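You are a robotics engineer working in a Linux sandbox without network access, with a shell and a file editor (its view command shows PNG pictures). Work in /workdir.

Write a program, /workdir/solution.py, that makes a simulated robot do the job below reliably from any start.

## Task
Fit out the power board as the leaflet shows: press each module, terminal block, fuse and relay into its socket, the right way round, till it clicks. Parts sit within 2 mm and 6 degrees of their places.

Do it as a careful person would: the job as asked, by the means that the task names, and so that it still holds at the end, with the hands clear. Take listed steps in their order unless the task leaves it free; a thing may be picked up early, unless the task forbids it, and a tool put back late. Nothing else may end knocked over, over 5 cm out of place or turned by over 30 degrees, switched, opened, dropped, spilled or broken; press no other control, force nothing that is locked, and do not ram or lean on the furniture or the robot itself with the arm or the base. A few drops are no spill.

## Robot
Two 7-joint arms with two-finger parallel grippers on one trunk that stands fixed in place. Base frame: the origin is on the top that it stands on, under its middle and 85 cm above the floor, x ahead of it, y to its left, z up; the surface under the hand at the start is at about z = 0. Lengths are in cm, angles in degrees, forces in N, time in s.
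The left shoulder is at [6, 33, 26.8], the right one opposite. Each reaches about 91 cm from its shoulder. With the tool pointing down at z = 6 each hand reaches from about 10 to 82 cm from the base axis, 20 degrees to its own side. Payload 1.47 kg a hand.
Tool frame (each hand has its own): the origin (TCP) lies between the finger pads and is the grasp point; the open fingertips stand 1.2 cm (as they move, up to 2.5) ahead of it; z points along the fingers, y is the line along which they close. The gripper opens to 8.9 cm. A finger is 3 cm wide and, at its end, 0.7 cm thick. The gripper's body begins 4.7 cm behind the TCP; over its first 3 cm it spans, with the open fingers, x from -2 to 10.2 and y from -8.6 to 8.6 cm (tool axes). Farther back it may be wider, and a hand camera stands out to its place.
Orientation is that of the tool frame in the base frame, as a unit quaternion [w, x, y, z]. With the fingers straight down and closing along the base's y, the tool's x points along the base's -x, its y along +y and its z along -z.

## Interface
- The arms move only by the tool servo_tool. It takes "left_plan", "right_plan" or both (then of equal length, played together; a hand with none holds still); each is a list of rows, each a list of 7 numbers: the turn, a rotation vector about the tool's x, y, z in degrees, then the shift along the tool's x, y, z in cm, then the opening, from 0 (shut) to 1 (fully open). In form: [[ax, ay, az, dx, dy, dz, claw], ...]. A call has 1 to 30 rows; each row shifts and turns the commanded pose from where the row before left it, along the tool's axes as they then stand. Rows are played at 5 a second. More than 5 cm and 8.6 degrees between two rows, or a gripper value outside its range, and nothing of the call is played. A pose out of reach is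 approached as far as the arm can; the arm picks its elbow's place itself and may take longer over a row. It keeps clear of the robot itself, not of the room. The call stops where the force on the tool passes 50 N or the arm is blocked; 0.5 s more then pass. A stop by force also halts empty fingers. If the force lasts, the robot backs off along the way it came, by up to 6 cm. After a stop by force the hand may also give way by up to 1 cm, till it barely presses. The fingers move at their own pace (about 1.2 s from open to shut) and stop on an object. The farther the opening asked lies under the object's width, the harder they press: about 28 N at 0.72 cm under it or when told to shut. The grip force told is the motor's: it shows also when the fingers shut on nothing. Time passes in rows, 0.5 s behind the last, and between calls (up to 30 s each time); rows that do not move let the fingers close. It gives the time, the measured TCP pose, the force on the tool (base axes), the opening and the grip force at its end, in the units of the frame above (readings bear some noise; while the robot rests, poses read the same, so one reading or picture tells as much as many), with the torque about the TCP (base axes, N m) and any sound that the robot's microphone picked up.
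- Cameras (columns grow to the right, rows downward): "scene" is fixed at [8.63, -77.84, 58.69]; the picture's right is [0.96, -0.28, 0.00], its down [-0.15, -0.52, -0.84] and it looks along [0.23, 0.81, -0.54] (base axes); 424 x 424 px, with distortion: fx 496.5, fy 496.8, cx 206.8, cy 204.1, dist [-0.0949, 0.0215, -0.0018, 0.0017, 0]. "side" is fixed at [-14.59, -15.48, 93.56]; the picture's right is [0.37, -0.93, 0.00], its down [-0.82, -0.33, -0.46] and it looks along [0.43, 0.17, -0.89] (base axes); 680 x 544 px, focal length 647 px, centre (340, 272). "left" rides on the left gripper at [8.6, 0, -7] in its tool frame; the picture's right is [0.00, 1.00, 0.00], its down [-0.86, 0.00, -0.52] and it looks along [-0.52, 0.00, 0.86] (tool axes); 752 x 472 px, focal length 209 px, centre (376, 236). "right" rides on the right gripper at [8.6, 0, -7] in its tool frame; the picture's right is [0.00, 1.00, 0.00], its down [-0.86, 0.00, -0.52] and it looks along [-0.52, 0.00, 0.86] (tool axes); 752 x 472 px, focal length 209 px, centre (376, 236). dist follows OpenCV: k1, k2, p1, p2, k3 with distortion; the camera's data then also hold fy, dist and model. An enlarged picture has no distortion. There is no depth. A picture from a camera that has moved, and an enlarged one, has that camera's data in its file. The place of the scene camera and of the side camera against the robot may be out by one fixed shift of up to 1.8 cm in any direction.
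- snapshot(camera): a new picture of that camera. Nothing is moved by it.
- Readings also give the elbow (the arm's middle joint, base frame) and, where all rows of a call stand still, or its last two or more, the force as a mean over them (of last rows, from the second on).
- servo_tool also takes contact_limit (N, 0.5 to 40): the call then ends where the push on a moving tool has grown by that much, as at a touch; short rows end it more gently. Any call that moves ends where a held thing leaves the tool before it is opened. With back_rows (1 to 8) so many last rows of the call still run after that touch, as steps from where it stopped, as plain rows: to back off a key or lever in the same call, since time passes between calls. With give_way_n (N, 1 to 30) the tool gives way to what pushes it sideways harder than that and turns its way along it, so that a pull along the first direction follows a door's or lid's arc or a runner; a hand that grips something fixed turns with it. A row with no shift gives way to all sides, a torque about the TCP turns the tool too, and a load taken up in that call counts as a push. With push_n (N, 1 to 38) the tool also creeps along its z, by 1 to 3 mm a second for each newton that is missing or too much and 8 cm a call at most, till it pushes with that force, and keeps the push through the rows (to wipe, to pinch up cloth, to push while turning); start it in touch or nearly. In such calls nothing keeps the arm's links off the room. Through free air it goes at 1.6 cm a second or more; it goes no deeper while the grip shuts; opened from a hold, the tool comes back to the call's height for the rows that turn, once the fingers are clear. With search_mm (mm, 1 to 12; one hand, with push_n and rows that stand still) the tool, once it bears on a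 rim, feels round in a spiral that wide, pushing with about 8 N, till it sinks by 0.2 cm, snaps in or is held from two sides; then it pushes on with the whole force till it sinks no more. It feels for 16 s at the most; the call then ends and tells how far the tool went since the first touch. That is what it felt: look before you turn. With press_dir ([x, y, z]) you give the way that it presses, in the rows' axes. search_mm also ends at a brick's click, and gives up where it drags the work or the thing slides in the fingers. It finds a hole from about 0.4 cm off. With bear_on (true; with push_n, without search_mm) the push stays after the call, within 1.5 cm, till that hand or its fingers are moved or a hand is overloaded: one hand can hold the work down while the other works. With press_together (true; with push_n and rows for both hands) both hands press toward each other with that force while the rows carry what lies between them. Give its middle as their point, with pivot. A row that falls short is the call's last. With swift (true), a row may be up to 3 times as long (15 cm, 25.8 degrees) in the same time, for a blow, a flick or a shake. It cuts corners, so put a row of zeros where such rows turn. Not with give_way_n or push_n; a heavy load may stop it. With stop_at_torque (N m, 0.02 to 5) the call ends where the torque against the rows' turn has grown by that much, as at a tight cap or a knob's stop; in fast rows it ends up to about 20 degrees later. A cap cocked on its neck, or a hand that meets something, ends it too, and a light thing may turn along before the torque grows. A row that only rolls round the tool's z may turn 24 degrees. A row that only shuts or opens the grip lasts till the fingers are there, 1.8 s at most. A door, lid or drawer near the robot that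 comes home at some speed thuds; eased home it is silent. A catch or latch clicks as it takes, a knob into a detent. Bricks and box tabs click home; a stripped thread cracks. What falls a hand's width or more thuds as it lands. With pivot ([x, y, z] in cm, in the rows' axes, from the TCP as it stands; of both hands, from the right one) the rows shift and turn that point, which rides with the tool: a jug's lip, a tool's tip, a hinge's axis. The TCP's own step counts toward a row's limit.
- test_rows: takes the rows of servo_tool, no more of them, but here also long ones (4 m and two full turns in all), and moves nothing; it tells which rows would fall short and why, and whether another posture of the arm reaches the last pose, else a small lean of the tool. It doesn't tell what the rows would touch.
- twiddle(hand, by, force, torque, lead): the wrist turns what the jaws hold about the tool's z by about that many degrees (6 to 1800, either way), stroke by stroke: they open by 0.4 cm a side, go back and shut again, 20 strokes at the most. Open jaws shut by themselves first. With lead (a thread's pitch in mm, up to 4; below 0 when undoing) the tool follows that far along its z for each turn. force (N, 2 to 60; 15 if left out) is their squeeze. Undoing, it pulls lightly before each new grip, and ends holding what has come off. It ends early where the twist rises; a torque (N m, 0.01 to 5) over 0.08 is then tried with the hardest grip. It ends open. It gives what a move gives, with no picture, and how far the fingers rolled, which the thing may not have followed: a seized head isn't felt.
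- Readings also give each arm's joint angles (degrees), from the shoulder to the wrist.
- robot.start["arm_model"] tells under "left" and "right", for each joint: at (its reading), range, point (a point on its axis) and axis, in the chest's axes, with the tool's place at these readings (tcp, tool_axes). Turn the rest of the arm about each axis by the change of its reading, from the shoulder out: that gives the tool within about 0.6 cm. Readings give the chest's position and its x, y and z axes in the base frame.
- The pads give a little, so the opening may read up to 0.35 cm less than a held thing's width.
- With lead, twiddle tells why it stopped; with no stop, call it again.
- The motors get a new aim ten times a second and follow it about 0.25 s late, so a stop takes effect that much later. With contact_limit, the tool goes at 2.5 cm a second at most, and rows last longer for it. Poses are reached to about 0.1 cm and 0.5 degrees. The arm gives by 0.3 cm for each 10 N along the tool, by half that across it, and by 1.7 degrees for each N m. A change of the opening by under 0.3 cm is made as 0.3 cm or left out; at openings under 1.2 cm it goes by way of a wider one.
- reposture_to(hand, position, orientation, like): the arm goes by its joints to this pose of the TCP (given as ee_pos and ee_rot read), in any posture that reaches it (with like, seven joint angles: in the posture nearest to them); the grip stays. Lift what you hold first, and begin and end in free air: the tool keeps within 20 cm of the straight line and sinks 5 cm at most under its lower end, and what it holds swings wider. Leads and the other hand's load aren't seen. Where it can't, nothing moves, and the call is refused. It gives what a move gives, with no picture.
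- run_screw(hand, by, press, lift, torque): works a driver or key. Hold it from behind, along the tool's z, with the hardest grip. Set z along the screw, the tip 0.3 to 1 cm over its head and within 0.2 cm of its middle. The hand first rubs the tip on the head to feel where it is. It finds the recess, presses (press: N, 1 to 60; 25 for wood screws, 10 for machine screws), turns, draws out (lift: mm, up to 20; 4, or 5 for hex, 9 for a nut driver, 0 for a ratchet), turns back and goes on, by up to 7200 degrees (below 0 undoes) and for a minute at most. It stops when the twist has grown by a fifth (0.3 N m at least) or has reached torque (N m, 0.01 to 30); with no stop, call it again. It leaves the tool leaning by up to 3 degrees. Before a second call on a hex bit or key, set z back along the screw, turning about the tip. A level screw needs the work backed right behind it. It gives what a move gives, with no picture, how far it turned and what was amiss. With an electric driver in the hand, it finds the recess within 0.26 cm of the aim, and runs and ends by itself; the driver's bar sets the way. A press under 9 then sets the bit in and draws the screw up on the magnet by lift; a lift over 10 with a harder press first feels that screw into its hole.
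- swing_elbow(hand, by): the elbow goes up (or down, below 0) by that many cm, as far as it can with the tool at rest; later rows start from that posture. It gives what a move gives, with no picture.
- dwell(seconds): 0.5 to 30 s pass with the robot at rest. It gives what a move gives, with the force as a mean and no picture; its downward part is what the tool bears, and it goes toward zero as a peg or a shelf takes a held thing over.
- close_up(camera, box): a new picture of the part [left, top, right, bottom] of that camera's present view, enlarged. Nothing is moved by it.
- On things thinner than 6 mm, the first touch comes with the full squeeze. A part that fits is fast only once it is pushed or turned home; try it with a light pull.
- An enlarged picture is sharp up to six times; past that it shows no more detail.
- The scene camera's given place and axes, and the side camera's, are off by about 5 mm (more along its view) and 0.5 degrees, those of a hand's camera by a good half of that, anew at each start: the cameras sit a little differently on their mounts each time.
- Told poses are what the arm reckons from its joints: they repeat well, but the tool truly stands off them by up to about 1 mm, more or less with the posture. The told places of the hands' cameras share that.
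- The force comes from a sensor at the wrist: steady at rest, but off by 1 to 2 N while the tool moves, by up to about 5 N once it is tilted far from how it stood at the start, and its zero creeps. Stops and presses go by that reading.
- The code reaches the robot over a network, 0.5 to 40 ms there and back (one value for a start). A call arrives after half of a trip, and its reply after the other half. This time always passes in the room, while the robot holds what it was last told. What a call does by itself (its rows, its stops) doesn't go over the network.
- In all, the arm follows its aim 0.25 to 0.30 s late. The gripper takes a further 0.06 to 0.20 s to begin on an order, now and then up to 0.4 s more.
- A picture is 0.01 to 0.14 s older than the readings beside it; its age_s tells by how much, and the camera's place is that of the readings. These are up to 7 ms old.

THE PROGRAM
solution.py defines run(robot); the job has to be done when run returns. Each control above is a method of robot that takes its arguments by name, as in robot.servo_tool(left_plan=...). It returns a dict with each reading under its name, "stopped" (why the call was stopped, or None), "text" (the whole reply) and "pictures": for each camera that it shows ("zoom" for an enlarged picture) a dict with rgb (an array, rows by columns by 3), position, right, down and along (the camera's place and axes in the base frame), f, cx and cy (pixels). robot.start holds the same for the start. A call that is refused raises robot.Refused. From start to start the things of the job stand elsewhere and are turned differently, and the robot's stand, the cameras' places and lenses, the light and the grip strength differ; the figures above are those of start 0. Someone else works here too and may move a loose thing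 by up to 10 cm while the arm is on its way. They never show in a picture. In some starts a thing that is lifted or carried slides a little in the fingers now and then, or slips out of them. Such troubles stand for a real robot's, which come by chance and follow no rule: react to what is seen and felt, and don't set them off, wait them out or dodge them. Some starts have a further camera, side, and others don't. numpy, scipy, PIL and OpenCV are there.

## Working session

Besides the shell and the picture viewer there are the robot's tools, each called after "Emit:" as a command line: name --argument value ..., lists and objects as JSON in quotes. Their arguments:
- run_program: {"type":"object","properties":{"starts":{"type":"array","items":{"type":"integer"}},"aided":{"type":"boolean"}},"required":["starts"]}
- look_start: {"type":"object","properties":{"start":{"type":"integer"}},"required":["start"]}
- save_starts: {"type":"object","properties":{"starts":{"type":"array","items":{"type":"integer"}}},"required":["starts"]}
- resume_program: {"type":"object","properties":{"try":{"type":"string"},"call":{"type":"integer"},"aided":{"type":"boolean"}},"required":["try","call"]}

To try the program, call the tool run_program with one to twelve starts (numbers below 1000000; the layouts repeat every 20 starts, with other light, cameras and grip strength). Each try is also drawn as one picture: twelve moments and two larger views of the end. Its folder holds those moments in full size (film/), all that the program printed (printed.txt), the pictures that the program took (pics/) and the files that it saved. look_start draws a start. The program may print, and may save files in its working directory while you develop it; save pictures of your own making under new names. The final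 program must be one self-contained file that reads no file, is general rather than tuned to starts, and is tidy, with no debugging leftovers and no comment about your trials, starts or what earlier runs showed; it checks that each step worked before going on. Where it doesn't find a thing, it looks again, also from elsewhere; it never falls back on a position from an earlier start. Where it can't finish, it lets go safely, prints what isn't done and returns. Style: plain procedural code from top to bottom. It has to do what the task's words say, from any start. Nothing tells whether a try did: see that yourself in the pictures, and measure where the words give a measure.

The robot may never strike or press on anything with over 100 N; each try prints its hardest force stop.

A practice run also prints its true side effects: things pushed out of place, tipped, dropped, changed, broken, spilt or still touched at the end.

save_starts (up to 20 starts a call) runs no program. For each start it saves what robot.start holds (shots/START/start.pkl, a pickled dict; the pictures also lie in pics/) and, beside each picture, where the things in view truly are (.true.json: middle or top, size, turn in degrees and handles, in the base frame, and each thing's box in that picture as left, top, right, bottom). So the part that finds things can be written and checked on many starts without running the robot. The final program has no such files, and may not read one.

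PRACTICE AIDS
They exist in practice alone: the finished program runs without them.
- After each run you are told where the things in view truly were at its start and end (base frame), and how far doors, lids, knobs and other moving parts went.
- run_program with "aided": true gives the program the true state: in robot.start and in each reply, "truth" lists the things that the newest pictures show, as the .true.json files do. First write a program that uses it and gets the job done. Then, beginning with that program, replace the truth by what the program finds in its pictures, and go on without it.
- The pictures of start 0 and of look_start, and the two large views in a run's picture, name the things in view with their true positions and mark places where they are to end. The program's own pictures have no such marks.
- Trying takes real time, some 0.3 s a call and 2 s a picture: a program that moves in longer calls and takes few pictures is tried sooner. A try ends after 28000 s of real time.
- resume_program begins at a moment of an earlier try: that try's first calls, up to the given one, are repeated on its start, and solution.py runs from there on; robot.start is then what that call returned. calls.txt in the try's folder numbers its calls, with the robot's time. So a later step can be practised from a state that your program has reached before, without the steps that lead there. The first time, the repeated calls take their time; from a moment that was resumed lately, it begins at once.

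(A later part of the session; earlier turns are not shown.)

Emit:
run_program --starts '[21,22,23,24,25,26,27,28,29,30]' --aided true

```text
start 21: the program ran to its end; ended at 168 s after 153 calls; force stops 0; side effects: none; picture: runs/009_start21/film.png
truly, at the start (base frame, cm): plug-in relay middle [29.6, 14.4, 2.7], turned -161.0 degrees; plug-in relay middle [32.7, 9.5, 2.7], turned -103.0 degrees; red blade fuse middle [25.4, 17.1, 1.1], turned -14.0 degrees; blue blade fuse middle [23.0, 10.6, 2.2], turned -90.0 degrees; yellow blade fuse middle [25.0, 28.3, 0.2], turned 28.0 degrees; small terminal block middle [16.9, -26.1, 0.6], turned 30.0 degrees; large terminal block middle [24.9, -15.8, 1.9], turned -17.0 degrees; driver module middle [34.4, -23.1, 1.9], turned 19.0 degrees; controller module middle [28.0, -19.2, 1.6], turned -87.0 degrees; relays drawer middle [66.9, 20.8, 30.7], slid to 0.0 (shut 0.0, open 11.8); fifth-lowest-row far-left drawer middle [66.9, 20.8, 26.2], slid to 0.0 (shut 0.0, open 11.8); micro servo middle [65.8, 20.8, 21.1], turned -98.0 degrees; fifth-lowest-row second-from-left drawer middle [66.9, 14.9, 26.2], slid to 0.0 (shut 0.0, open 11.8); fourth-lowest-row far-left drawer middle [66.9, 20.8, 21.7], slid to 0.0 (shut 0.0, open 11.8); battery holder middle [64.6, 19.5, 15.4], turned -88.0 degrees; fourth-lowest-row second-from-left drawer middle [66.9, 14.9, 21.7], slid to 0.0 (shut 0.0, open 11.8)
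truly, at the end (base frame, cm): plug-in relay middle [29.6, 14.4, 2.7], turned -161.0 degrees; plug-in relay middle [32.7, 9.5, 2.7], turned -103.0 degrees; red blade fuse middle [25.4, 17.1, 1.1], turned -14.0 degrees; blue blade fuse middle [23.0, 10.6, 2.2], turned -90.0 degrees; yellow blade fuse middle [25.0, 28.3, 0.2], turned 28.0 degrees; small terminal block middle [16.9, -26.1, 0.6], turned 30.0 degrees; large terminal block middle [24.9, -15.8, 1.9], turned -17.0 degrees; driver module middle [34.4, -23.1, 1.9], turned 19.0 degrees; controller module middle [28.0, -19.2, 1.6], turned -87.0 degrees; power board middle [27.8, -3.0, 2.1], turned -90.0 degrees; grey project board middle [27.8, -3.0, 1.0], turned -90.0 degrees; sweep button middle [23.7, 35.8, 3.3], slid to -0.0 (shut 0.0, open 0.3); battery pack middle [29.1, 36.2, 4.6], turned -90.0 degrees; servo tester switch middle [23.7, 39.4, 3.2], turned to -12.0 degrees (shut -12.0, open 12.0); servo tester middle [26.5, 40.0, 3.5], turned -90.0 degrees; power board leaflet middle [48.1, -0.7, 13.3], turned -90.0 degrees
truly, parts that move: relays drawer slides from 0 (shut) to 118 (open) mm: 0 at the start, 0 to 0 on the way, 0 at the end; fifth-lowest-row far-left drawer slides from 0 (shut) to 118 (open) mm: 0 at the start, 0 to 0 on the way, 0 at the end; fifth-lowest-row second-from-left drawer slides from 0 (shut) to 118 (open) mm: 0 at the start, 0 to 0 on the way, 0 at the end; fourth-lowest-row far-left drawer slides from 0 (shut) to 118 (open) mm: 0 at the start, 0 to 0 on the way, 0 at the end; fourth-lowest-row second-from-left drawer slides from 0 (shut) to 118 (open) mm: 0 at the start, 0 to 0 on the way, 0 at the end; servo horn turns from -92 (shut) to 92 (open) degrees: -0 at the start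, -0 to -0 on the way, -0 at the end; servo angle dial turns from -90 (shut) to 90 (open) degrees: -0 at the start, -0 to -0 on the way, -0 at the end; servo tester switch turns from -12 (shut) to 12 (open) degrees: -12 at the start, -12 to -12 on the way, -12 at the end
board [27.4  -3.23  2.76]
   route right ok True legs 2 took 4.1 want 4.1 at t 7.6 
   route right ok True legs 2 took 4.1 want 4.2 at t 16.0 
right t 27.0 [27.84 -3.01  2.1 ] bias [0. 0. 0.] mount [0.01 0.02 0.74] [-0.07  0.33  0.13]
   route right ok True legs 2 took 2.5 want 2.6 at t 63.5 
left t 94.7 [27.84 -3.01  2.1 ] bias [-0.    0.02  0.  ] mount [-0.07 -0.04  0.11] [ 0.01 -0.35  0.18]
   route left ok True legs 2 took 2.9 want 3.0 at t 106.8 
   route left ok True legs 2 took 2.7 want 2.9 at t 114.1 
   route left ok True legs 2 took 3.8 want 3.9 at t 117.9 
   route left ok True legs 3 took 5.7 want 4.2 at t 126.1 
   route left ok True legs 2 took 3.4 want 2.7 at t 132.8 
   route left ok True legs 2 took 6.9 want 6.1 at t 149.8 
   route left ok False legs 1 took 0.0 want 1.7 at t 157.7 ('it found no way there; nothing moved', [array([  5.9, -18.7,   2.5, 158.8,   1.5,  40.1, 127. ]), array([  3.74, -62.88,  40.12, 176.81,  39.13,  65.34, 156.  ])])
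   route left ok True legs 2 took 5.7 want 5.6 at t 157.7

start 22: the program ran to its end; ended at 171 s after 149 calls; force stops 0; side effects: none; picture: runs/009_start22/film.png
truly, at the start (base frame, cm): plug-in relay middle [27.1, 18.6, 1.8], turned 125.0 degrees; plug-in relay middle [30.7, 2.7, 2.7], turned -57.0 degrees; red blade fuse middle [23.0, 4.8, 2.2], turned -90.0 degrees; blue blade fuse middle [17.5, 0.2, 0.2], turned 154.0 degrees; yellow blade fuse middle [18.8, 13.1, 0.2], turned -171.0 degrees; small terminal block middle [17.3, -27.1, 1.0], turned 107.0 degrees; large terminal block middle [23.0, -27.8, 1.9], turned -85.0 degrees; driver module middle [33.4, -33.4, 1.9], turned -175.0 degrees; controller module middle [31.2, -27.8, 1.6], turned -96.0 degrees; power board leaflet middle [47.9, -12.1, 13.3], turned -90.0 degrees; nuts drawer middle [66.8, -24.9, 30.7], slid to 0.0 (shut 0.0, open 11.8); fifth-lowest-row seventh-from-left drawer middle [66.8, -24.9, 26.2], slid to 0.0 (shut 0.0, open 11.8); fifth-lowest-row sixth-from-left drawer middle [66.8, -19.0, 26.2], slid to 0.0 (shut 0.0, open 11.8); motors drawer middle [66.8, -30.9, 30.7], slid to 0.0 (shut 0.0, open 11.8); fifth-lowest-row far-right drawer middle [66.4, -30.9, 26.2], slid to 0.4 (shut 0.0, open 11.8); terminals drawer middle [66.9, 4.9, 30.7], slid to 0.0 (shut 0.0, open 11.8)
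truly, at the end (base frame, cm): plug-in relay middle [27.1, 18.6, 1.8], turned 125.0 degrees; plug-in relay middle [30.7, 2.7, 2.7], turned -57.0 degrees; red blade fuse middle [23.0, 4.8, 2.2], turned -90.0 degrees; blue blade fuse middle [17.5, 0.2, 0.2], turned 154.0 degrees; yellow blade fuse middle [18.8, 13.1, 0.2], turned -171.0 degrees; small terminal block middle [17.3, -27.1, 1.0], turned 107.0 degrees; large terminal block middle [23.0, -27.8, 1.9], turned -85.0 degrees; driver module middle [33.4, -33.4, 1.9], turned -175.0 degrees; controller module middle [31.2, -27.8, 1.6], turned -96.0 degrees; sweep button middle [23.7, 25.8, 3.3], slid to -0.0 (shut 0.0, open 0.3); servo tester switch middle [23.7, 29.4, 3.2], turned to -12.0 degrees (shut -12.0, open 12.0); battery pack middle [29.1, 26.2, 4.6], turned -90.0 degrees; servo tester middle [26.5, 30.0, 3.5], turned -90.0 degrees; servo angle dial middle [24.1, 33.8, 3.9], turned to -0.0 degrees (shut -90.0, open 90.0); servo horn middle [29.9, 32.8, 7.1], turned to -0.0 degrees (shut -92.0, open 92.0); jumper wire middle [20.6, 37.8, 0.2], turned 50.0 degrees
truly, parts that move: nuts drawer slides from 0 (shut) to 118 (open) mm: 0 at the start, 0 to 0 on the way, 0 at the end; fifth-lowest-row seventh-from-left drawer slides from 0 (shut) to 118 (open) mm: 0 at the start, 0 to 0 on the way, 0 at the end; fifth-lowest-row sixth-from-left drawer slides from 0 (shut) to 118 (open) mm: 0 at the start, 0 to 0 on the way, 0 at the end; motors drawer slides from 0 (shut) to 118 (open) mm: 0 at the start, 0 to 0 on the way, 0 at the end; fifth-lowest-row far-right drawer slides from 0 (shut) to 118 (open) mm: 4 at the start, 4 to 4 on the way, 4 at the end; terminals drawer slides from 0 (shut) to 118 (open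) mm: 0 at the start, 0 to 0 on the way, 0 at the end; servo horn turns from -92 (shut) to 92 (open) degrees: -0 at the start, -0 to -0 on the way, -0 at the end; servo angle dial turns from -90 (shut) to 90 (open) degrees: -0 at the start, -0 to -0 on the way, -0 at the end
board [ 28.32 -12.89   1.59]
   route right ok True legs 2 took 4.1 want 4.1 at t 7.6 
   route right ok True legs 2 took 4.1 want 4.3 at t 16.1 
right t 26.9 [ 27.8  -13.03   2.12] bias [0. 0. 0.] mount [-0.28 -0.01 -0.75] [ 0.25  0.29 -0.  ]
   route right ok True legs 3 took 7.4 want 6.9 at t 49.5 
   route right ok True legs 4 took 7.7 want 8.0 at t 61.2 
left t 108.7 [ 27.8  -13.03   2.12] bias [ 0.02 -0.01  0.02] mount [ 0.09  0.19 -0.38] [-0.34  0.19 -0.46]
   route left ok True legs 2 took 2.4 want 2.6 at t 119.8 
   route left ok True legs 2 took 4.2 want 4.5 at t 165.7

start 23: the program ran to its end; ended at 165 s after 155 calls; force stops 0; side effects: none; picture: runs/009_start23/film.png
truly, at the start (base frame, cm): plug-in relay middle [29.8, 18.2, 2.7], turned 108.0 degrees; plug-in relay middle [27.7, 10.5, 2.7], turned -175.0 degrees; red blade fuse middle [20.1, 12.8, 1.1], turned 61.0 degrees; blue blade fuse middle [5.1, 7.3, 0.2], turned -39.0 degrees; yellow blade fuse middle [17.5, 24.1, 0.2], turned -91.0 degrees; small terminal block middle [9.8, -19.6, 1.0], turned 26.0 degrees; large terminal block middle [20.5, -17.0, 1.9], turned 154.0 degrees; driver module middle [27.3, -32.7, 1.0], turned 5.0 degrees; controller module middle [26.2, -17.8, 1.6], turned -96.0 degrees; relays drawer middle [61.9, 20.8, 30.7], slid to 0.0 (shut 0.0, open 11.8); fifth-lowest-row far-left drawer middle [61.9, 20.8, 26.2], slid to 0.0 (shut 0.0, open 11.8); micro servo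 middle [60.8, 20.8, 21.1], turned -98.0 degrees; boards drawer middle [61.8, 17.9, 35.0], slid to 0.0 (shut 0.0, open 11.8); fourth-lowest-row far-left drawer middle [61.9, 20.8, 21.7], slid to 0.0 (shut 0.0, open 11.8); terminals drawer middle [61.9, 14.9, 30.7], slid to 0.0 (shut 0.0, open 11.8); fifth-lowest-row second-from-left drawer middle [61.9, 14.9, 26.2], slid to 0.0 (shut 0.0, open 11.8)
truly, at the end (base frame, cm): plug-in relay middle [29.8, 18.2, 2.7], turned 108.0 degrees; plug-in relay middle [27.7, 10.5, 2.7], turned -175.0 degrees; red blade fuse middle [20.1, 12.8, 1.1], turned 61.0 degrees; blue blade fuse middle [5.1, 7.3, 0.2], turned -39.0 degrees; yellow blade fuse middle [17.5, 24.1, 0.2], turned -91.0 degrees; small terminal block middle [9.8, -19.6, 1.0], turned 26.0 degrees; large terminal block middle [20.5, -17.0, 1.9], turned 154.0 degrees; driver module middle [27.3, -32.7, 1.0], turned 5.0 degrees; controller module middle [26.2, -17.8, 1.6], turned -96.0 degrees; power board middle [22.8, -3.0, 2.1], turned -90.0 degrees; grey project board middle [22.8, -3.0, 1.0], turned -90.0 degrees; sweep button middle [18.7, 35.8, 3.3], slid to -0.0 (shut 0.0, open 0.3); battery pack middle [24.1, 36.2, 4.6], turned -90.0 degrees; servo tester switch middle [18.7, 39.4, 3.2], turned to -12.0 degrees (shut -12.0, open 12.0); servo tester middle [21.5, 40.0, 3.5], turned -90.0 degrees; power board leaflet middle [42.9, -4.2, 13.3], turned -90.0 degrees
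truly, parts that move: relays drawer slides from 0 (shut) to 118 (open) mm: 0 at the start, 0 to 0 on the way, 0 at the end; fifth-lowest-row far-left drawer slides from 0 (shut) to 118 (open) mm: 0 at the start, 0 to 0 on the way, 0 at the end; boards drawer slides from 0 (shut) to 118 (open) mm: 0 at the start, 0 to 0 on the way, 0 at the end; fourth-lowest-row far-left drawer slides from 0 (shut) to 118 (open) mm: 0 at the start, 0 to 0 on the way, 0 at the end; terminals drawer slides from 0 (shut) to 118 (open) mm: 0 at the start, 0 to 0 on the way, 0 at the end; fifth-lowest-row second-from-left drawer slides from 0 (shut) to 118 (open) mm: 0 at the start, 0 to 0 on the way, 0 at the end; bolts drawer slides from 0 (shut) to 118 (open) mm: 0 at the start, 0 to 0 on the way, 0 at the end; servo horn turns from -92 (shut) to 92 (open) degrees: -0 at the start, -0 to -0 on the way, -0 at the end
board [22.35 -3.2   2.47]
   route right ok True legs 2 took 4.0 want 4.2 at t 7.5 
   route right ok True legs 2 took 3.9 want 4.2 at t 15.6 
right t 25.7 [22.86 -3.05  2.1 ] bias [0. 0. 0.] mount [-0.03  0.27  0.63] [ 0.    0.41 -0.19]
   route right ok True legs 3 took 6.5 want 6.9 at t 45.5 
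   route right ok True legs 4 took 9.8 want 8.5 at t 63.8 
   route right ok True legs 2 took 4.3 want 4.6 at t 79.9 
left t 101.4 [22.86 -3.05  2.1 ] bias [-0.02  0.04  0.02] mount [-0.32  0.07 -0.47] [0.21 0.37 0.04]
   route left ok True legs 2 took 3.3 want 2.8 at t 114.3 
   route left ok True legs 2 took 2.1 want 2.4 at t 122.5 
   route left ok True legs 2 took 4.0 want 4.3 at t 125.6 
   route left ok True legs 2 took 3.0 want 3.2 at t 133.0 
   route left ok True legs 2 took 2.6 want 2.8 at t 146.0 
   route left ok True legs 2 took 5.6 want 5.6 at t 153.2

start 24: the program ran to its end; ended at 155 s after 148 calls; force stops 0; side effects: none; picture: runs/009_start24/film.png
truly, at the start (base frame, cm): plug-in relay middle [28.8, 26.5, 1.4], turned -143.0 degrees; plug-in relay middle [26.4, 11.4, 2.7], turned 0.0 degrees; red blade fuse middle [20.5, 15.2, 1.1], turned -16.0 degrees; blue blade fuse middle [11.5, 7.7, 0.2], turned 38.0 degrees; yellow blade fuse middle [14.2, 23.9, 0.2], turned -118.0 degrees; small terminal block middle [12.3, -14.0, 1.0], turned 140.0 degrees; large terminal block middle [18.0, -17.8, 1.9], turned -85.0 degrees; driver module middle [30.3, -21.6, 1.9], turned -154.0 degrees; controller module middle [26.2, -17.8, 1.6], turned -96.0 degrees; relay middle [58.0, 20.8, 30.3], turned -90.0 degrees; small capacitor middle [57.2, 21.6, 26.1], turned -90.0 degrees; relays drawer middle [61.9, 20.8, 30.7], slid to 0.0 (shut 0.0, open 11.8); relay middle [62.0, 20.4, 30.3], turned -70.0 degrees; boards drawer middle [61.8, 17.9, 35.0], slid to 0.0 (shut 0.0, open 11.8); micro servo middle [57.4, 20.9, 21.1], turned -55.0 degrees; fifth-lowest-row far-left drawer middle [61.9, 20.8, 26.2], slid to 0.0 (shut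 0.0, open 11.8)
truly, at the end (base frame, cm): plug-in relay middle [28.8, 26.5, 1.4], turned -143.0 degrees; plug-in relay middle [26.4, 11.4, 2.7], turned 0.0 degrees; red blade fuse middle [20.5, 15.2, 1.1], turned -16.0 degrees; blue blade fuse middle [11.5, 7.7, 0.2], turned 38.0 degrees; yellow blade fuse middle [14.2, 23.9, 0.2], turned -118.0 degrees; small terminal block middle [12.3, -14.0, 1.0], turned 140.0 degrees; large terminal block middle [18.0, -17.8, 1.9], turned -85.0 degrees; driver module middle [30.3, -21.6, 1.9], turned -154.0 degrees; controller module middle [26.2, -17.8, 1.6], turned -96.0 degrees; power board middle [22.8, -3.0, 2.1], turned -90.0 degrees; grey project board middle [22.8, -3.0, 1.0], turned -90.0 degrees; sweep button middle [18.7, 35.8, 3.3], slid to -0.0 (shut 0.0, open 0.3); power board leaflet middle [42.8, -3.0, 13.3], turned -90.0 degrees; battery pack middle [24.1, 36.2, 4.6], turned -90.0 degrees; servo tester switch middle [18.7, 39.4, 3.2], turned to -12.0 degrees (shut -12.0, open 12.0); servo tester middle [21.5, 40.0, 3.5], turned -90.0 degrees
truly, parts that move: relays drawer slides from 0 (shut) to 118 (open) mm: 0 at the start, 0 to 0 on the way, 0 at the end; boards drawer slides from 0 (shut) to 118 (open) mm: 0 at the start, 0 to 0 on the way, 0 at the end; fifth-lowest-row far-left drawer slides from 0 (shut) to 118 (open) mm: 0 at the start, 0 to 0 on the way, 0 at the end; bolts drawer slides from 0 (shut) to 118 (open) mm: 0 at the start, 0 to 0 on the way, 0 at the end; servo horn turns from -92 (shut) to 92 (open) degrees: -0 at the start, -0 to -0 on the way, -0 at the end; batteries drawer slides from 0 (shut) to 118 (open) mm: 0 at the start, 0 to 0 on the way, 0 at the end; fifth-lowest-row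 sixth-from-left drawer slides from 0 (shut) to 118 (open) mm: 0 at the start, 0 to 0 on the way, 0 at the end; servos drawer slides from 0 (shut) to 118 (open) mm: 0 at the start, 0 to 0 on the way, 0 at the end
board [22.89 -2.88  2.49]
   route right ok True legs 2 took 4.0 want 4.3 at t 7.0 
   route right ok True legs 2 took 4.0 want 4.2 at t 15.1 
right t 25.8 [22.85 -3.    2.06] bias [0. 0. 0.] mount [-0.06 -0.03  0.42] [ 0.28 -0.01 -0.16]
   route right ok True legs 2 took 3.0 want 3.0 at t 59.4 
   route right ok True legs 3 took 5.6 want 5.9 at t 63.4 
   route right ok True legs 2 took 3.1 want 3.4 at t 72.9 
left t 98.2 [22.85 -3.    2.06] bias [0.03 0.09 0.05] mount [-0.01  0.28  0.63] [ 0.25  0.2  -0.14]
   route left ok True legs 2 took 3.9 want 4.1 at t 118.6 
   route left ok True legs 2 took 2.7 want 2.8 at t 126.2 
   route left ok True legs 3 took 4.8 want 5.1 at t 129.9 
   route left ok False legs 1 took 0.0 want 1.8 at t 147.6 ('it found no way there; nothing moved', [array([ -38.9,  -39.9,   93.1,  130.8, -131.8,  -58. ,   54.5]), array([ -85.05,  -37.18,   58.68,  158.61, -137.61,  -52.41,   28.  ])])
yellow blade fuse views 2

start 25: the program ran to its end; ended at 164 s after 154 calls; force stops 0; side effects: none; picture: runs/009_start25/film.png
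truly, at the start (base frame, cm): plug-in relay middle [32.7, 32.5, 1.8], turned 126.0 degrees; plug-in relay middle [31.4, 16.4, 2.7], turned 0.0 degrees; red blade fuse middle [23.0, 19.8, 2.2], turned -90.0 degrees; blue blade fuse middle [23.0, 15.6, 2.2], turned -90.0 degrees; yellow blade fuse middle [25.1, 25.7, 1.1], turned -166.0 degrees; small terminal block middle [22.5, -17.6, 1.9], turned 13.0 degrees; large terminal block middle [18.9, -3.9, 1.9], turned -39.0 degrees; driver module middle [30.9, -21.7, 1.9], turned -102.0 degrees; controller module middle [31.2, -12.8, 1.6], turned -96.0 degrees; power board leaflet middle [48.3, -0.8, 13.3], turned -90.0 degrees; thick tied wire coil middle [62.1, -10.2, 21.9], turned -60.0 degrees; sensor board middle [63.4, -10.2, 25.4], turned -82.0 degrees; fifth-lowest-row fifth-from-left drawer middle [66.9, 2.0, 26.2], slid to 0.0 (shut 0.0, open 11.8); servos drawer middle [66.9, 2.0, 30.7], slid to 0.0 (shut 0.0, open 11.8); fifth-lowest-row sixth-from-left drawer middle [66.9, -4.0, 26.2], slid to 0.0 (shut 0.0, open 11.8); bolts drawer middle [66.9, -4.0, 30.7], slid to 0.0 (shut 0.0, open 11.8)
truly, at the end (base frame, cm): plug-in relay middle [32.7, 32.5, 1.8], turned 126.0 degrees; plug-in relay middle [31.4, 16.4, 2.7], turned 0.0 degrees; red blade fuse middle [23.0, 19.8, 2.2], turned -90.0 degrees; blue blade fuse middle [23.0, 15.6, 2.2], turned -90.0 degrees; yellow blade fuse middle [25.1, 25.7, 1.1], turned -166.0 degrees; small terminal block middle [22.5, -17.6, 1.9], turned 13.0 degrees; large terminal block middle [18.9, -3.9, 1.9], turned -39.0 degrees; driver module middle [30.9, -21.7, 1.9], turned -102.0 degrees; controller module middle [31.2, -12.8, 1.6], turned -96.0 degrees; battery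 pack middle [29.1, 41.2, 4.6], turned -90.0 degrees; sweep button middle [23.7, 40.8, 3.3], slid to -0.0 (shut 0.0, open 0.3); servo tester switch middle [23.7, 44.4, 3.2], turned to -12.0 degrees (shut -12.0, open 12.0); servo tester middle [26.5, 45.0, 3.5], turned -90.0 degrees; power board middle [27.8, 2.0, 2.1], turned -90.0 degrees; grey project board middle [27.8, 2.0, 1.0], turned -90.0 degrees; servo horn middle [29.9, 47.8, 7.1], turned to -0.0 degrees (shut -92.0, open 92.0)
truly, parts that move: fifth-lowest-row fifth-from-left drawer slides from 0 (shut) to 118 (open) mm: 0 at the start, 0 to 0 on the way, 0 at the end; servos drawer slides from 0 (shut) to 118 (open) mm: 0 at the start, 0 to 0 on the way, 0 at the end; fifth-lowest-row sixth-from-left drawer slides from 0 (shut) to 118 (open) mm: 0 at the start, 0 to 0 on the way, 0 at the end; bolts drawer slides from 0 (shut) to 118 (open) mm: 0 at the start, 0 to 0 on the way, 0 at the end; servo horn turns from -92 (shut) to 92 (open) degrees: -0 at the start, -0 to -0 on the way, -0 at the end; servo angle dial turns from -90 (shut) to 90 (open) degrees: -0 at the start, -0 to -0 on the way, -0 at the end; servo tester switch turns from -12 (shut) to 12 (open) degrees: -12 at the start, -12 to -12 on the way, -12 at the end; sweep button slides from 0 (shut) to 3 (open) mm: -0 at the start, -0 to -0 on the way, -0 at the end
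board [27.78  1.98  2.35]
right t 26.0 [27.84  2.01  2.13] bias [0. 0. 0.] mount [-0.05  0.03  0.29] [ 0.2   0.25 -0.03]
   route right ok True legs 2 took 2.7 want 2.7 at t 42.9 
   route right ok True legs 3 took 4.4 want 4.1 at t 60.6 
   route right ok True legs 2 took 2.7 want 3.0 at t 69.2 
   route left ok True legs 2 took 4.0 want 4.2 at t 77.6 
   route left ok True legs 3 took 6.7 want 5.6 at t 85.8 
left t 99.2 [27.84  2.01  2.13] bias [-0.22 -0.06 -0.05] mount [0.29 0.74 0.06] [ 1.68 -0.68  0.02]
   route left ok True legs 2 took 3.1 want 2.6 at t 129.3 
   route left ok True legs 3 took 5.5 want 5.1 at t 133.4 
   route left ok False legs 2 took 2.0 want 4.1 at t 155.8 ('it found no way there; nothing moved', [array([ -74.8,  -24.9,   74.3,  145.3, -143.5,  -50.7, -148.2]), array([ -65.25,  -28.63,   64.92,  151.84, -130.03,  -46.41,  -88.49]), array([ -75.02,  -40.46,   50.99,  162.52, -140.8 ,  -52.91,  -28.  ])])
   route left ok False legs 1 took 0.0 want 2.6 at t 157.8 ('it found no way there; nothing moved', [array([ -62.8,  -26.9,   63.5,  151.9, -131.8,  -44.8,  -86.3]), array([ -72.16,  -36.64,   38.46,  165.2 , -150.53,  -48.98,   -0.  ])])

start 26: the program ran to its end; ended at 158 s after 148 calls; force stops 0; side effects: none; picture: runs/009_start26/film.png
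truly, at the start (base frame, cm): plug-in relay middle [37.9, 21.8, 1.8], turned 90.0 degrees; plug-in relay middle [34.5, 12.3, 2.7], turned -154.0 degrees; red blade fuse middle [24.5, 15.2, 1.6], turned -93.0 degrees; blue blade fuse middle [23.0, 10.6, 2.2], turned -90.0 degrees; yellow blade fuse middle [18.1, 23.0, 0.2], turned -173.0 degrees; small terminal block middle [33.3, -34.7, 1.0], turned 72.0 degrees; large terminal block middle [23.0, -17.8, 1.9], turned -85.0 degrees; driver module middle [28.4, -30.5, 1.0], turned -22.0 degrees; controller module middle [32.6, -16.2, 1.6], turned -10.0 degrees; fifth-lowest-row far-left drawer middle [66.9, 20.8, 26.2], slid to 0.0 (shut 0.0, open 11.8); relays drawer middle [66.9, 20.8, 30.7], slid to 0.0 (shut 0.0, open 11.8); power board leaflet middle [47.8, -3.0, 13.3], turned -90.0 degrees; fourth-lowest-row far-left drawer middle [66.9, 20.8, 21.7], slid to 0.0 (shut 0.0, open 11.8); boards drawer middle [66.8, 17.9, 35.0], slid to 0.0 (shut 0.0, open 11.8); fifth-lowest-row second-from-left drawer middle [66.9, 14.9, 26.2], slid to 0.0 (shut 0.0, open 11.8); terminals drawer middle [66.9, 14.9, 30.7], slid to 0.0 (shut 0.0, open 11.8)
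truly, at the end (base frame, cm): plug-in relay middle [37.9, 21.8, 1.8], turned 90.0 degrees; plug-in relay middle [34.5, 12.3, 2.7], turned -154.0 degrees; red blade fuse middle [24.5, 15.2, 1.6], turned -93.0 degrees; blue blade fuse middle [23.0, 10.6, 2.2], turned -90.0 degrees; yellow blade fuse middle [18.1, 23.0, 0.2], turned -173.0 degrees; small terminal block middle [33.3, -34.7, 1.0], turned 72.0 degrees; large terminal block middle [23.0, -17.8, 1.9], turned -85.0 degrees; driver module middle [28.4, -30.5, 1.0], turned -22.0 degrees; controller module middle [32.6, -16.2, 1.6], turned -10.0 degrees; grey project board middle [27.8, -3.0, 1.0], turned -90.0 degrees; power board middle [27.8, -3.0, 2.1], turned -90.0 degrees; sweep button middle [23.7, 35.8, 3.3], slid to -0.0 (shut 0.0, open 0.3); battery pack middle [29.1, 36.2, 4.6], turned -90.0 degrees; servo tester switch middle [23.7, 39.4, 3.2], turned to -12.0 degrees (shut -12.0, open 12.0); servo tester middle [26.5, 40.0, 3.5], turned -90.0 degrees; servo angle dial middle [24.1, 43.8, 3.9], turned to -0.0 degrees (shut -90.0, open 90.0)
truly, parts that move: fifth-lowest-row far-left drawer slides from 0 (shut) to 118 (open) mm: 0 at the start, 0 to 0 on the way, 0 at the end; relays drawer slides from 0 (shut) to 118 (open) mm: 0 at the start, 0 to 0 on the way, 0 at the end; fourth-lowest-row far-left drawer slides from 0 (shut) to 118 (open) mm: 0 at the start, 0 to 0 on the way, 0 at the end; boards drawer slides from 0 (shut) to 118 (open) mm: 0 at the start, 0 to 0 on the way, 0 at the end; fifth-lowest-row second-from-left drawer slides from 0 (shut) to 118 (open) mm: 0 at the start, 0 to 0 on the way, 0 at the end; terminals drawer slides from 0 (shut) to 118 (open) mm: 0 at the start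, 0 to 0 on the way, 0 at the end; servo horn turns from -92 (shut) to 92 (open) degrees: -0 at the start, -0 to -0 on the way, -0 at the end; servo angle dial turns from -90 (shut) to 90 (open) degrees: -0 at the start, -0 to -0 on the way, -0 at the end
board [27.88 -2.79  1.76]
   route right ok True legs 2 took 4.0 want 4.1 at t 7.9 
   route right ok True legs 2 took 4.0 want 4.1 at t 16.1 
right t 26.8 [27.87 -3.02  2.13] bias [0. 0. 0.] mount [-0.27  0.2  -0.38] [ 0.04  0.35 -0.42]
   route right ok True legs 2 took 3.0 want 3.2 at t 36.1 
   route right ok True legs 2 took 2.9 want 2.8 at t 45.3 
   route right ok True legs 2 took 3.6 want 3.8 at t 69.8 
left t 96.1 [27.87 -3.02  2.13] bias [-0.11 -0.06 -0.07] mount [ 0.1  -0.06 -0.02] [-0.23  0.04  0.13]
   route left ok True legs 2 took 3.2 want 3.4 at t 118.1 
   route left ok True legs 2 took 4.2 want 2.8 at t 125.7

start 27: the program ran to its end; ended at 169 s after 150 calls; force stops 0; side effects: none; picture: runs/009_start27/film.png
truly, at the start (base frame, cm): plug-in relay middle [38.1, 26.3, 1.4], turned 123.0 degrees; plug-in relay middle [32.5, 11.8, 2.7], turned -45.0 degrees; red blade fuse middle [17.6, 14.7, 0.6], turned 142.0 degrees; blue blade fuse middle [23.0, 10.6, 2.2], turned -90.0 degrees; yellow blade fuse middle [24.9, 17.5, 1.1], turned 2.0 degrees; small terminal block middle [17.5, -21.4, 1.0], turned -11.0 degrees; large terminal block middle [19.8, -17.3, 1.9], turned -85.0 degrees; driver module middle [35.3, -33.4, 1.0], turned -146.0 degrees; controller module middle [32.7, -18.1, 1.6], turned 143.0 degrees; fifth-lowest-row far-left drawer middle [66.9, 20.8, 26.2], slid to 0.0 (shut 0.0, open 11.8); relays drawer middle [66.9, 20.8, 30.7], slid to 0.0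 (shut 0.0, open 11.8); fifth-lowest-row second-from-left drawer middle [66.9, 14.9, 26.2], slid to 0.0 (shut 0.0, open 11.8); fourth-lowest-row far-left drawer middle [66.9, 20.8, 21.7], slid to 0.0 (shut 0.0, open 11.8); terminals drawer middle [66.9, 14.9, 30.7], slid to 0.0 (shut 0.0, open 11.8); battery holder middle [64.6, 19.5, 15.4], turned -88.0 degrees; boards drawer middle [66.8, 17.9, 35.0], slid to 0.0 (shut 0.0, open 11.8)
truly, at the end (base frame, cm): plug-in relay middle [38.1, 26.3, 1.4], turned 123.0 degrees; plug-in relay middle [32.5, 11.8, 2.7], turned -45.0 degrees; red blade fuse middle [17.6, 14.7, 0.6], turned 142.0 degrees; blue blade fuse middle [23.0, 10.6, 2.2], turned -90.0 degrees; yellow blade fuse middle [24.9, 17.5, 1.1], turned 2.0 degrees; small terminal block middle [17.5, -21.4, 1.0], turned -11.0 degrees; large terminal block middle [19.8, -17.3, 1.9], turned -85.0 degrees; driver module middle [35.3, -33.4, 1.0], turned -146.0 degrees; controller module middle [32.7, -18.1, 1.6], turned 143.0 degrees; power board middle [27.8, -3.0, 2.1], turned -90.0 degrees; grey project board middle [27.8, -3.0, 1.0], turned -90.0 degrees; battery pack middle [29.1, 36.2, 4.6], turned -90.0 degrees; sweep button middle [23.7, 35.8, 3.3], slid to -0.0 (shut 0.0, open 0.3); servo tester switch middle [23.7, 39.4, 3.2], turned to -12.0 degrees (shut -12.0, open 12.0); power board leaflet middle [47.8, -3.0, 13.3], turned -90.0 degrees; servo tester middle [26.5, 40.0, 3.5], turned -90.0 degrees
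truly, parts that move: fifth-lowest-row far-left drawer slides from 0 (shut) to 118 (open) mm: 0 at the start, 0 to 0 on the way, 0 at the end; relays drawer slides from 0 (shut) to 118 (open) mm: 0 at the start, 0 to 0 on the way, 0 at the end; fifth-lowest-row second-from-left drawer slides from 0 (shut) to 118 (open) mm: 0 at the start, 0 to 0 on the way, 0 at the end; fourth-lowest-row far-left drawer slides from 0 (shut) to 118 (open) mm: 0 at the start, 0 to 0 on the way, 0 at the end; terminals drawer slides from 0 (shut) to 118 (open) mm: 0 at the start, 0 to 0 on the way, 0 at the end; boards drawer slides from 0 (shut) to 118 (open) mm: 0 at the start, 0 to 0 on the way, 0 at the end; fourth-lowest-row second-from-left drawer slides from 0 (shut) to 118 (open) mm: 0 at the start, 0 to 0 on the way, 0 at the end; servo horn turns from -92 (shut) to 92 (open) degrees: -0 at the start, -0 to -0 on the way, -0 at the end
board [27.49 -3.24  2.71]
   route right ok True legs 2 took 4.9 want 4.1 at t 8.2 
   route right ok True legs 2 took 4.0 want 4.2 at t 17.4 
right t 28.2 [27.8  -3.02  2.14] bias [0. 0. 0.] mount [ 0.16 -0.04  0.6 ] [-0.05 -0.04  0.47]
   route right ok True legs 2 took 6.2 want 5.6 at t 49.8 
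   route right ok True legs 5 took 10.3 want 10.7 at t 68.7 
left t 107.6 [27.8  -3.02  2.14] bias [ 0.08 -0.05  0.  ] mount [ 0.09  0.06 -0.51] [ 0.07 -0.22  0.15]
   route left ok True legs 2 took 2.7 want 2.9 at t 128.4 
   route left ok True legs 2 took 4.8 want 4.9 at t 138.5

start 28: the program ran to its end; ended at 152 s after 147 calls; force stops 0; side effects: none; picture: runs/009_start28/film.png
truly, at the start (base frame, cm): plug-in relay middle [37.3, 26.2, 1.8], turned -55.0 degrees; plug-in relay middle [34.3, 11.1, 2.7], turned -27.0 degrees; red blade fuse middle [25.2, 15.2, 1.1], turned -76.0 degrees; blue blade fuse middle [17.5, 12.1, 0.2], turned -74.0 degrees; yellow blade fuse middle [19.5, 27.5, 0.2], turned 154.0 degrees; small terminal block middle [24.0, -27.0, 1.9], turned -103.0 degrees; large terminal block middle [21.4, -20.3, 1.9], turned -72.0 degrees; driver module middle [33.8, -25.7, 1.9], turned 41.0 degrees; controller module middle [31.2, -17.8, 1.6], turned -96.0 degrees; nuts drawer middle [66.9, -14.9, 30.7], slid to 0.0 (shut 0.0, open 11.8); fifth-lowest-row seventh-from-left drawer middle [66.9, -14.9, 26.2], slid to 0.0 (shut 0.0, open 11.8); bolts drawer middle [66.9, -9.0, 30.7], slid to 0.0 (shut 0.0, open 11.8); fifth-lowest-row sixth-from-left drawer middle [66.9, -9.0, 26.2], slid to 0.0 (shut 0.0, open 11.8); fifth-lowest-row far-right drawer middle [66.4, -20.9, 26.2], slid to 0.4 (shut 0.0, open 11.8); fourth-lowest-row seventh-from-left drawer middle [66.9, -14.9, 21.7], slid to 0.0 (shut 0.0, open 11.8); fourth-lowest-row sixth-from-left drawer middle [66.9, -9.0, 21.7], slid to 0.0 (shut 0.0, open 11.8)
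truly, at the end (base frame, cm): plug-in relay middle [37.3, 26.2, 1.8], turned -55.0 degrees; plug-in relay middle [34.3, 11.1, 2.7], turned -27.0 degrees; red blade fuse middle [25.2, 15.2, 1.1], turned -76.0 degrees; blue blade fuse middle [17.5, 12.1, 0.2], turned -74.0 degrees; yellow blade fuse middle [19.5, 27.5, 0.2], turned 154.0 degrees; small terminal block middle [24.0, -27.0, 1.9], turned -103.0 degrees; large terminal block middle [21.4, -20.3, 1.9], turned -72.0 degrees; driver module middle [33.8, -25.7, 1.9], turned 41.0 degrees; controller module middle [31.2, -17.8, 1.6], turned -96.0 degrees; battery pack middle [29.1, 36.2, 4.6], turned -90.0 degrees; sweep button middle [23.7, 35.8, 3.3], slid to -0.0 (shut 0.0, open 0.3); power board middle [27.8, -3.0, 2.1], turned -90.0 degrees; grey project board middle [27.8, -3.0, 1.0], turned -90.0 degrees; servo tester switch middle [23.7, 39.4, 3.2], turned to -12.0 degrees (shut -12.0, open 12.0); servo tester middle [26.5, 40.0, 3.5], turned -90.0 degrees; power board leaflet middle [48.0, -1.0, 13.3], turned -90.0 degrees
truly, parts that move: nuts drawer slides from 0 (shut) to 118 (open) mm: 0 at the start, 0 to 0 on the way, 0 at the end; fifth-lowest-row seventh-from-left drawer slides from 0 (shut) to 118 (open) mm: 0 at the start, 0 to 0 on the way, 0 at the end; bolts drawer slides from 0 (shut) to 118 (open) mm: 0 at the start, 0 to 0 on the way, 0 at the end; fifth-lowest-row sixth-from-left drawer slides from 0 (shut) to 118 (open) mm: 0 at the start, 0 to 0 on the way, 0 at the end; fifth-lowest-row far-right drawer slides from 0 (shut) to 118 (open) mm: 4 at the start, 4 to 4 on the way, 4 at the end; fourth-lowest-row seventh-from-left drawer slides from 0 (shut) to 118 (open) mm: 0 at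 the start, 0 to 0 on the way, 0 at the end; fourth-lowest-row sixth-from-left drawer slides from 0 (shut) to 118 (open) mm: 0 at the start, 0 to 0 on the way, 0 at the end; batteries drawer slides from 0 (shut) to 118 (open) mm: 0 at the start, 0 to 0 on the way, 0 at the end
board [27.82 -2.93  2.09]
   route right ok True legs 2 took 4.1 want 4.1 at t 7.5 
   route right ok True legs 2 took 3.9 want 4.1 at t 15.9 
right t 26.6 [27.84 -2.98  2.07] bias [0. 0. 0.] mount [-0.09  0.13  0.03] [ 0.13  0.2  -0.09]
   route right ok True legs 2 took 2.9 want 3.0 at t 69.6 
left t 94.5 [27.84 -2.98  2.07] bias [ 0.03 -0.03 -0.  ] mount [-0.07 -0.19  0.33] [-0.24 -0.12 -0.07]
   route left ok True legs 2 took 3.3 want 3.3 at t 117.1 
   route left ok True legs 3 took 5.3 want 4.0 at t 124.0

start 29: the program ran to its end; ended at 157 s after 147 calls; force stops 0; side effects: none; picture: runs/009_start29/film.png
truly, at the start (base frame, cm): plug-in relay middle [29.7, 24.9, 1.8], turned 93.0 degrees; plug-in relay middle [29.1, 12.3, 2.7], turned 21.0 degrees; red blade fuse middle [16.3, 15.8, 0.2], turned -98.0 degrees; blue blade fuse middle [19.1, 9.8, 1.1], turned -35.0 degrees; yellow blade fuse middle [21.9, 29.1, 0.2], turned 26.0 degrees; small terminal block middle [13.7, -24.7, 1.0], turned 99.0 degrees; large terminal block middle [16.2, -20.6, 0.8], turned 82.0 degrees; driver module middle [34.7, -23.7, 1.9], turned 51.0 degrees; controller module middle [28.6, -19.0, 1.6], turned 125.0 degrees; breadboard middle [61.9, -3.0, 21.8], turned -90.0 degrees; fifth-lowest-row seventh-from-left drawer middle [66.9, -14.9, 26.2], slid to 0.0 (shut 0.0, open 11.8); nuts drawer middle [66.9, -14.9, 30.7], slid to 0.0 (shut 0.0, open 11.8); fifth-lowest-row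 sixth-from-left drawer middle [66.9, -9.0, 26.2], slid to 0.0 (shut 0.0, open 11.8); fourth-lowest-row seventh-from-left drawer middle [66.9, -14.9, 21.7], slid to 0.0 (shut 0.0, open 11.8); bolts drawer middle [66.9, -9.0, 30.7], slid to 0.0 (shut 0.0, open 11.8); fifth-lowest-row far-right drawer middle [66.4, -20.9, 26.2], slid to 0.4 (shut 0.0, open 11.8)
truly, at the end (base frame, cm): plug-in relay middle [29.7, 24.9, 1.8], turned 93.0 degrees; plug-in relay middle [29.1, 12.3, 2.7], turned 21.0 degrees; red blade fuse middle [16.3, 15.8, 0.2], turned -98.0 degrees; blue blade fuse middle [19.1, 9.8, 1.1], turned -35.0 degrees; yellow blade fuse middle [21.9, 29.1, 0.2], turned 26.0 degrees; small terminal block middle [13.7, -24.7, 1.0], turned 99.0 degrees; large terminal block middle [16.2, -20.6, 0.8], turned 82.0 degrees; driver module middle [34.7, -23.7, 1.9], turned 51.0 degrees; controller module middle [28.6, -19.0, 1.6], turned 125.0 degrees; power board middle [27.8, -3.0, 2.1], turned -90.0 degrees; grey project board middle [27.8, -3.0, 1.0], turned -90.0 degrees; sweep button middle [23.7, 35.8, 3.3], slid to -0.0 (shut 0.0, open 0.3); battery pack middle [29.1, 36.2, 4.6], turned -90.0 degrees; servo tester switch middle [23.7, 39.4, 3.2], turned to -12.0 degrees (shut -12.0, open 12.0); servo tester middle [26.5, 40.0, 3.5], turned -90.0 degrees; servo angle dial middle [24.1, 43.8, 3.9], turned to -0.0 degrees (shut -90.0, open 90.0)
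truly, parts that move: fifth-lowest-row seventh-from-left drawer slides from 0 (shut) to 118 (open) mm: 0 at the start, 0 to 0 on the way, 0 at the end; nuts drawer slides from 0 (shut) to 118 (open) mm: 0 at the start, 0 to 0 on the way, 0 at the end; fifth-lowest-row sixth-from-left drawer slides from 0 (shut) to 118 (open) mm: 0 at the start, 0 to 0 on the way, 0 at the end; fourth-lowest-row seventh-from-left drawer slides from 0 (shut) to 118 (open) mm: 0 at the start, 0 to 0 on the way, 0 at the end; bolts drawer slides from 0 (shut) to 118 (open) mm: 0 at the start, 0 to 0 on the way, 0 at the end; fifth-lowest-row far-right drawer slides from 0 (shut) to 118 (open) mm: 4 at the start, 4 to 4 on the way, 4 at the end; servo horn turns from -92 (shut) to 92 (open) degrees: -0 at the start, -0 to -0 on the way, -0 at the end; servo angle dial turns from -90 (shut) to 90 (open) degrees: -0 at the start, -0 to -0 on the way, -0 at the end
board [27.3  -2.83  2.4 ]
   route right ok True legs 2 took 4.0 want 4.2 at t 8.1 
   route right ok True legs 2 took 4.0 want 4.1 at t 16.4 
right t 27.2 [27.47 -2.96  2.12] bias [0. 0. 0.] mount [-0.18 -0.03  0.28] [-0.14 -0.16  0.7 ]
small terminal block views 2
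   route right ok True legs 2 took 2.4 want 2.5 at t 61.8 
   route right ok True legs 2 took 2.7 want 3.0 at t 68.5 
left t 94.1 [27.47 -2.96  2.12] bias [ 0.36 -0.06 -0.01] mount [-0.31  0.11 -0.21] [-0.23 -0.11 -0.13]
   route left ok True legs 2 took 2.1 want 2.2 at t 113.0 
   route left ok True legs 2 took 3.0 want 3.0 at t 116.1 
   route left ok True legs 2 took 4.5 want 4.5 at t 125.1 
   route left ok False legs 1 took 0.0 want 3.0 at t 145.0 ('it found no way there; nothing moved', [array([ -50. ,  -40.3,   91.1,  131. , -133.6,  -57.5,   42.3]), array([ -79.33,  -40.66,   56.89,  161.37, -139.65,  -57.12,  152.  ])])
   route left ok False legs 1 took 0.0 want 2.5 at t 150.3 ('it found no way there; nothing moved', [array([ -84.1,  -34.8,   76.4,  147.6, -134.9,  -51.5, -132.3]), array([ -45.75,  -42.36,   61.3 ,  152.82, -136.61,  -59.37,  -48.  ])])

start 30: the program ran to its end; ended at 160 s after 145 calls; force stops 0; side effects: none; picture: runs/009_start30/film.png
truly, at the start (base frame, cm): plug-in relay middle [34.0, 19.2, 2.7], turned -125.0 degrees; plug-in relay middle [31.4, 11.4, 2.7], turned 0.0 degrees; red blade fuse middle [26.1, 11.3, 1.1], turned -37.0 degrees; blue blade fuse middle [17.8, 9.1, 0.9], turned -87.0 degrees; yellow blade fuse middle [19.2, 19.5, 1.1], turned 120.0 degrees; small terminal block middle [19.2, -33.6, 1.0], turned -14.0 degrees; large terminal block middle [21.7, -15.2, 1.9], turned 83.0 degrees; driver module middle [33.9, -32.0, 1.0], turned 112.0 degrees; controller module middle [28.9, -18.6, 1.6], turned 33.0 degrees; relays drawer middle [66.9, 20.9, 30.7], slid to 0.0 (shut 0.0, open 11.8); fifth-lowest-row far-left drawer middle [66.9, 20.9, 26.2], slid to 0.0 (shut 0.0, open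 11.8); micro servo middle [65.8, 20.8, 21.1], turned -98.0 degrees; boards drawer middle [66.8, 17.9, 35.0], slid to 0.0 (shut 0.0, open 11.8); terminals drawer middle [66.9, 14.9, 30.7], slid to 0.0 (shut 0.0, open 11.8); fifth-lowest-row second-from-left drawer middle [66.9, 14.9, 26.2], slid to 0.0 (shut 0.0, open 11.8); fourth-lowest-row far-left drawer middle [66.9, 20.9, 21.7], slid to 0.0 (shut 0.0, open 11.8)
truly, at the end (base frame, cm): plug-in relay middle [34.0, 19.2, 2.7], turned -125.0 degrees; plug-in relay middle [31.4, 11.4, 2.7], turned 0.0 degrees; red blade fuse middle [26.1, 11.3, 1.1], turned -37.0 degrees; blue blade fuse middle [17.8, 9.1, 0.9], turned -87.0 degrees; yellow blade fuse middle [19.2, 19.5, 1.1], turned 120.0 degrees; small terminal block middle [19.2, -33.6, 1.0], turned -14.0 degrees; large terminal block middle [21.7, -15.2, 1.9], turned 83.0 degrees; driver module middle [33.9, -32.0, 1.0], turned 112.0 degrees; controller module middle [28.9, -18.6, 1.6], turned 33.0 degrees; power board middle [27.8, -3.0, 2.1], turned -90.0 degrees; grey project board middle [27.8, -3.0, 1.0], turned -90.0 degrees; battery pack middle [29.1, 36.2, 4.6], turned -90.0 degrees; servo tester middle [26.5, 40.0, 3.5], turned -90.0 degrees; power board leaflet middle [47.8, -3.0, 13.3], turned -90.0 degrees; servo horn middle [29.9, 42.8, 7.1], turned to -0.0 degrees (shut -92.0, open 92.0); servo angle dial middle [24.1, 43.8, 3.9], turned to -0.0 degrees (shut -90.0, open 90.0)
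truly, parts that move: relays drawer slides from 0 (shut) to 118 (open) mm: 0 at the start, 0 to 0 on the way, 0 at the end; fifth-lowest-row far-left drawer slides from 0 (shut) to 118 (open) mm: 0 at the start, 0 to 0 on the way, 0 at the end; boards drawer slides from 0 (shut) to 118 (open) mm: 0 at the start, 0 to 0 on the way, 0 at the end; terminals drawer slides from 0 (shut) to 118 (open) mm: 0 at the start, 0 to 0 on the way, 0 at the end; fifth-lowest-row second-from-left drawer slides from 0 (shut) to 118 (open) mm: 0 at the start, 0 to 0 on the way, 0 at the end; fourth-lowest-row far-left drawer slides from 0 (shut) to 118 (open) mm: 0 at the start, 0 to 0 on the way, 0 at the end; servo horn turns from -92 (shut) to 92 (open) degrees: -0 at the start, -0 to -0 on the way, -0 at the end; servo angle dial turns from -90 (shut) to 90 (open) degrees: -0 at the start, -0 to -0 on the way, -0 at the end
board [28.03 -3.03  2.1 ]
right t 23.6 [27.92 -3.07  2.15] bias [0. 0. 0.] mount [-0.15 -0.02 -0.08] [ 0.12  0.39 -0.16]
   route right ok True legs 3 took 5.4 want 4.1 at t 61.5 
left t 95.3 [27.92 -3.07  2.15] bias [-0.12  0.05 -0.03] mount [-0.3   0.14 -0.02] [-0.21 -0.05  0.2 ]
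   route left ok False legs 3 took 4.0 want 5.5 at t 149.7 ('it found no way there; nothing moved', [array([  35.1,  -22.9,  -36.1,  161.8,    3.1,   45.7, -120.1]), array([  36.92,  -47.08,    6.42,  163.85,  -46.66,   12.09, -103.83]), array([  16.65,  -51.59,   36.75,  154.13, -106.32,  -37.81,  -89.73]), array([  16.16,  -39.28,   53.51,  160.3 , -140.41,  -53.  ,  -84.  ])])
```

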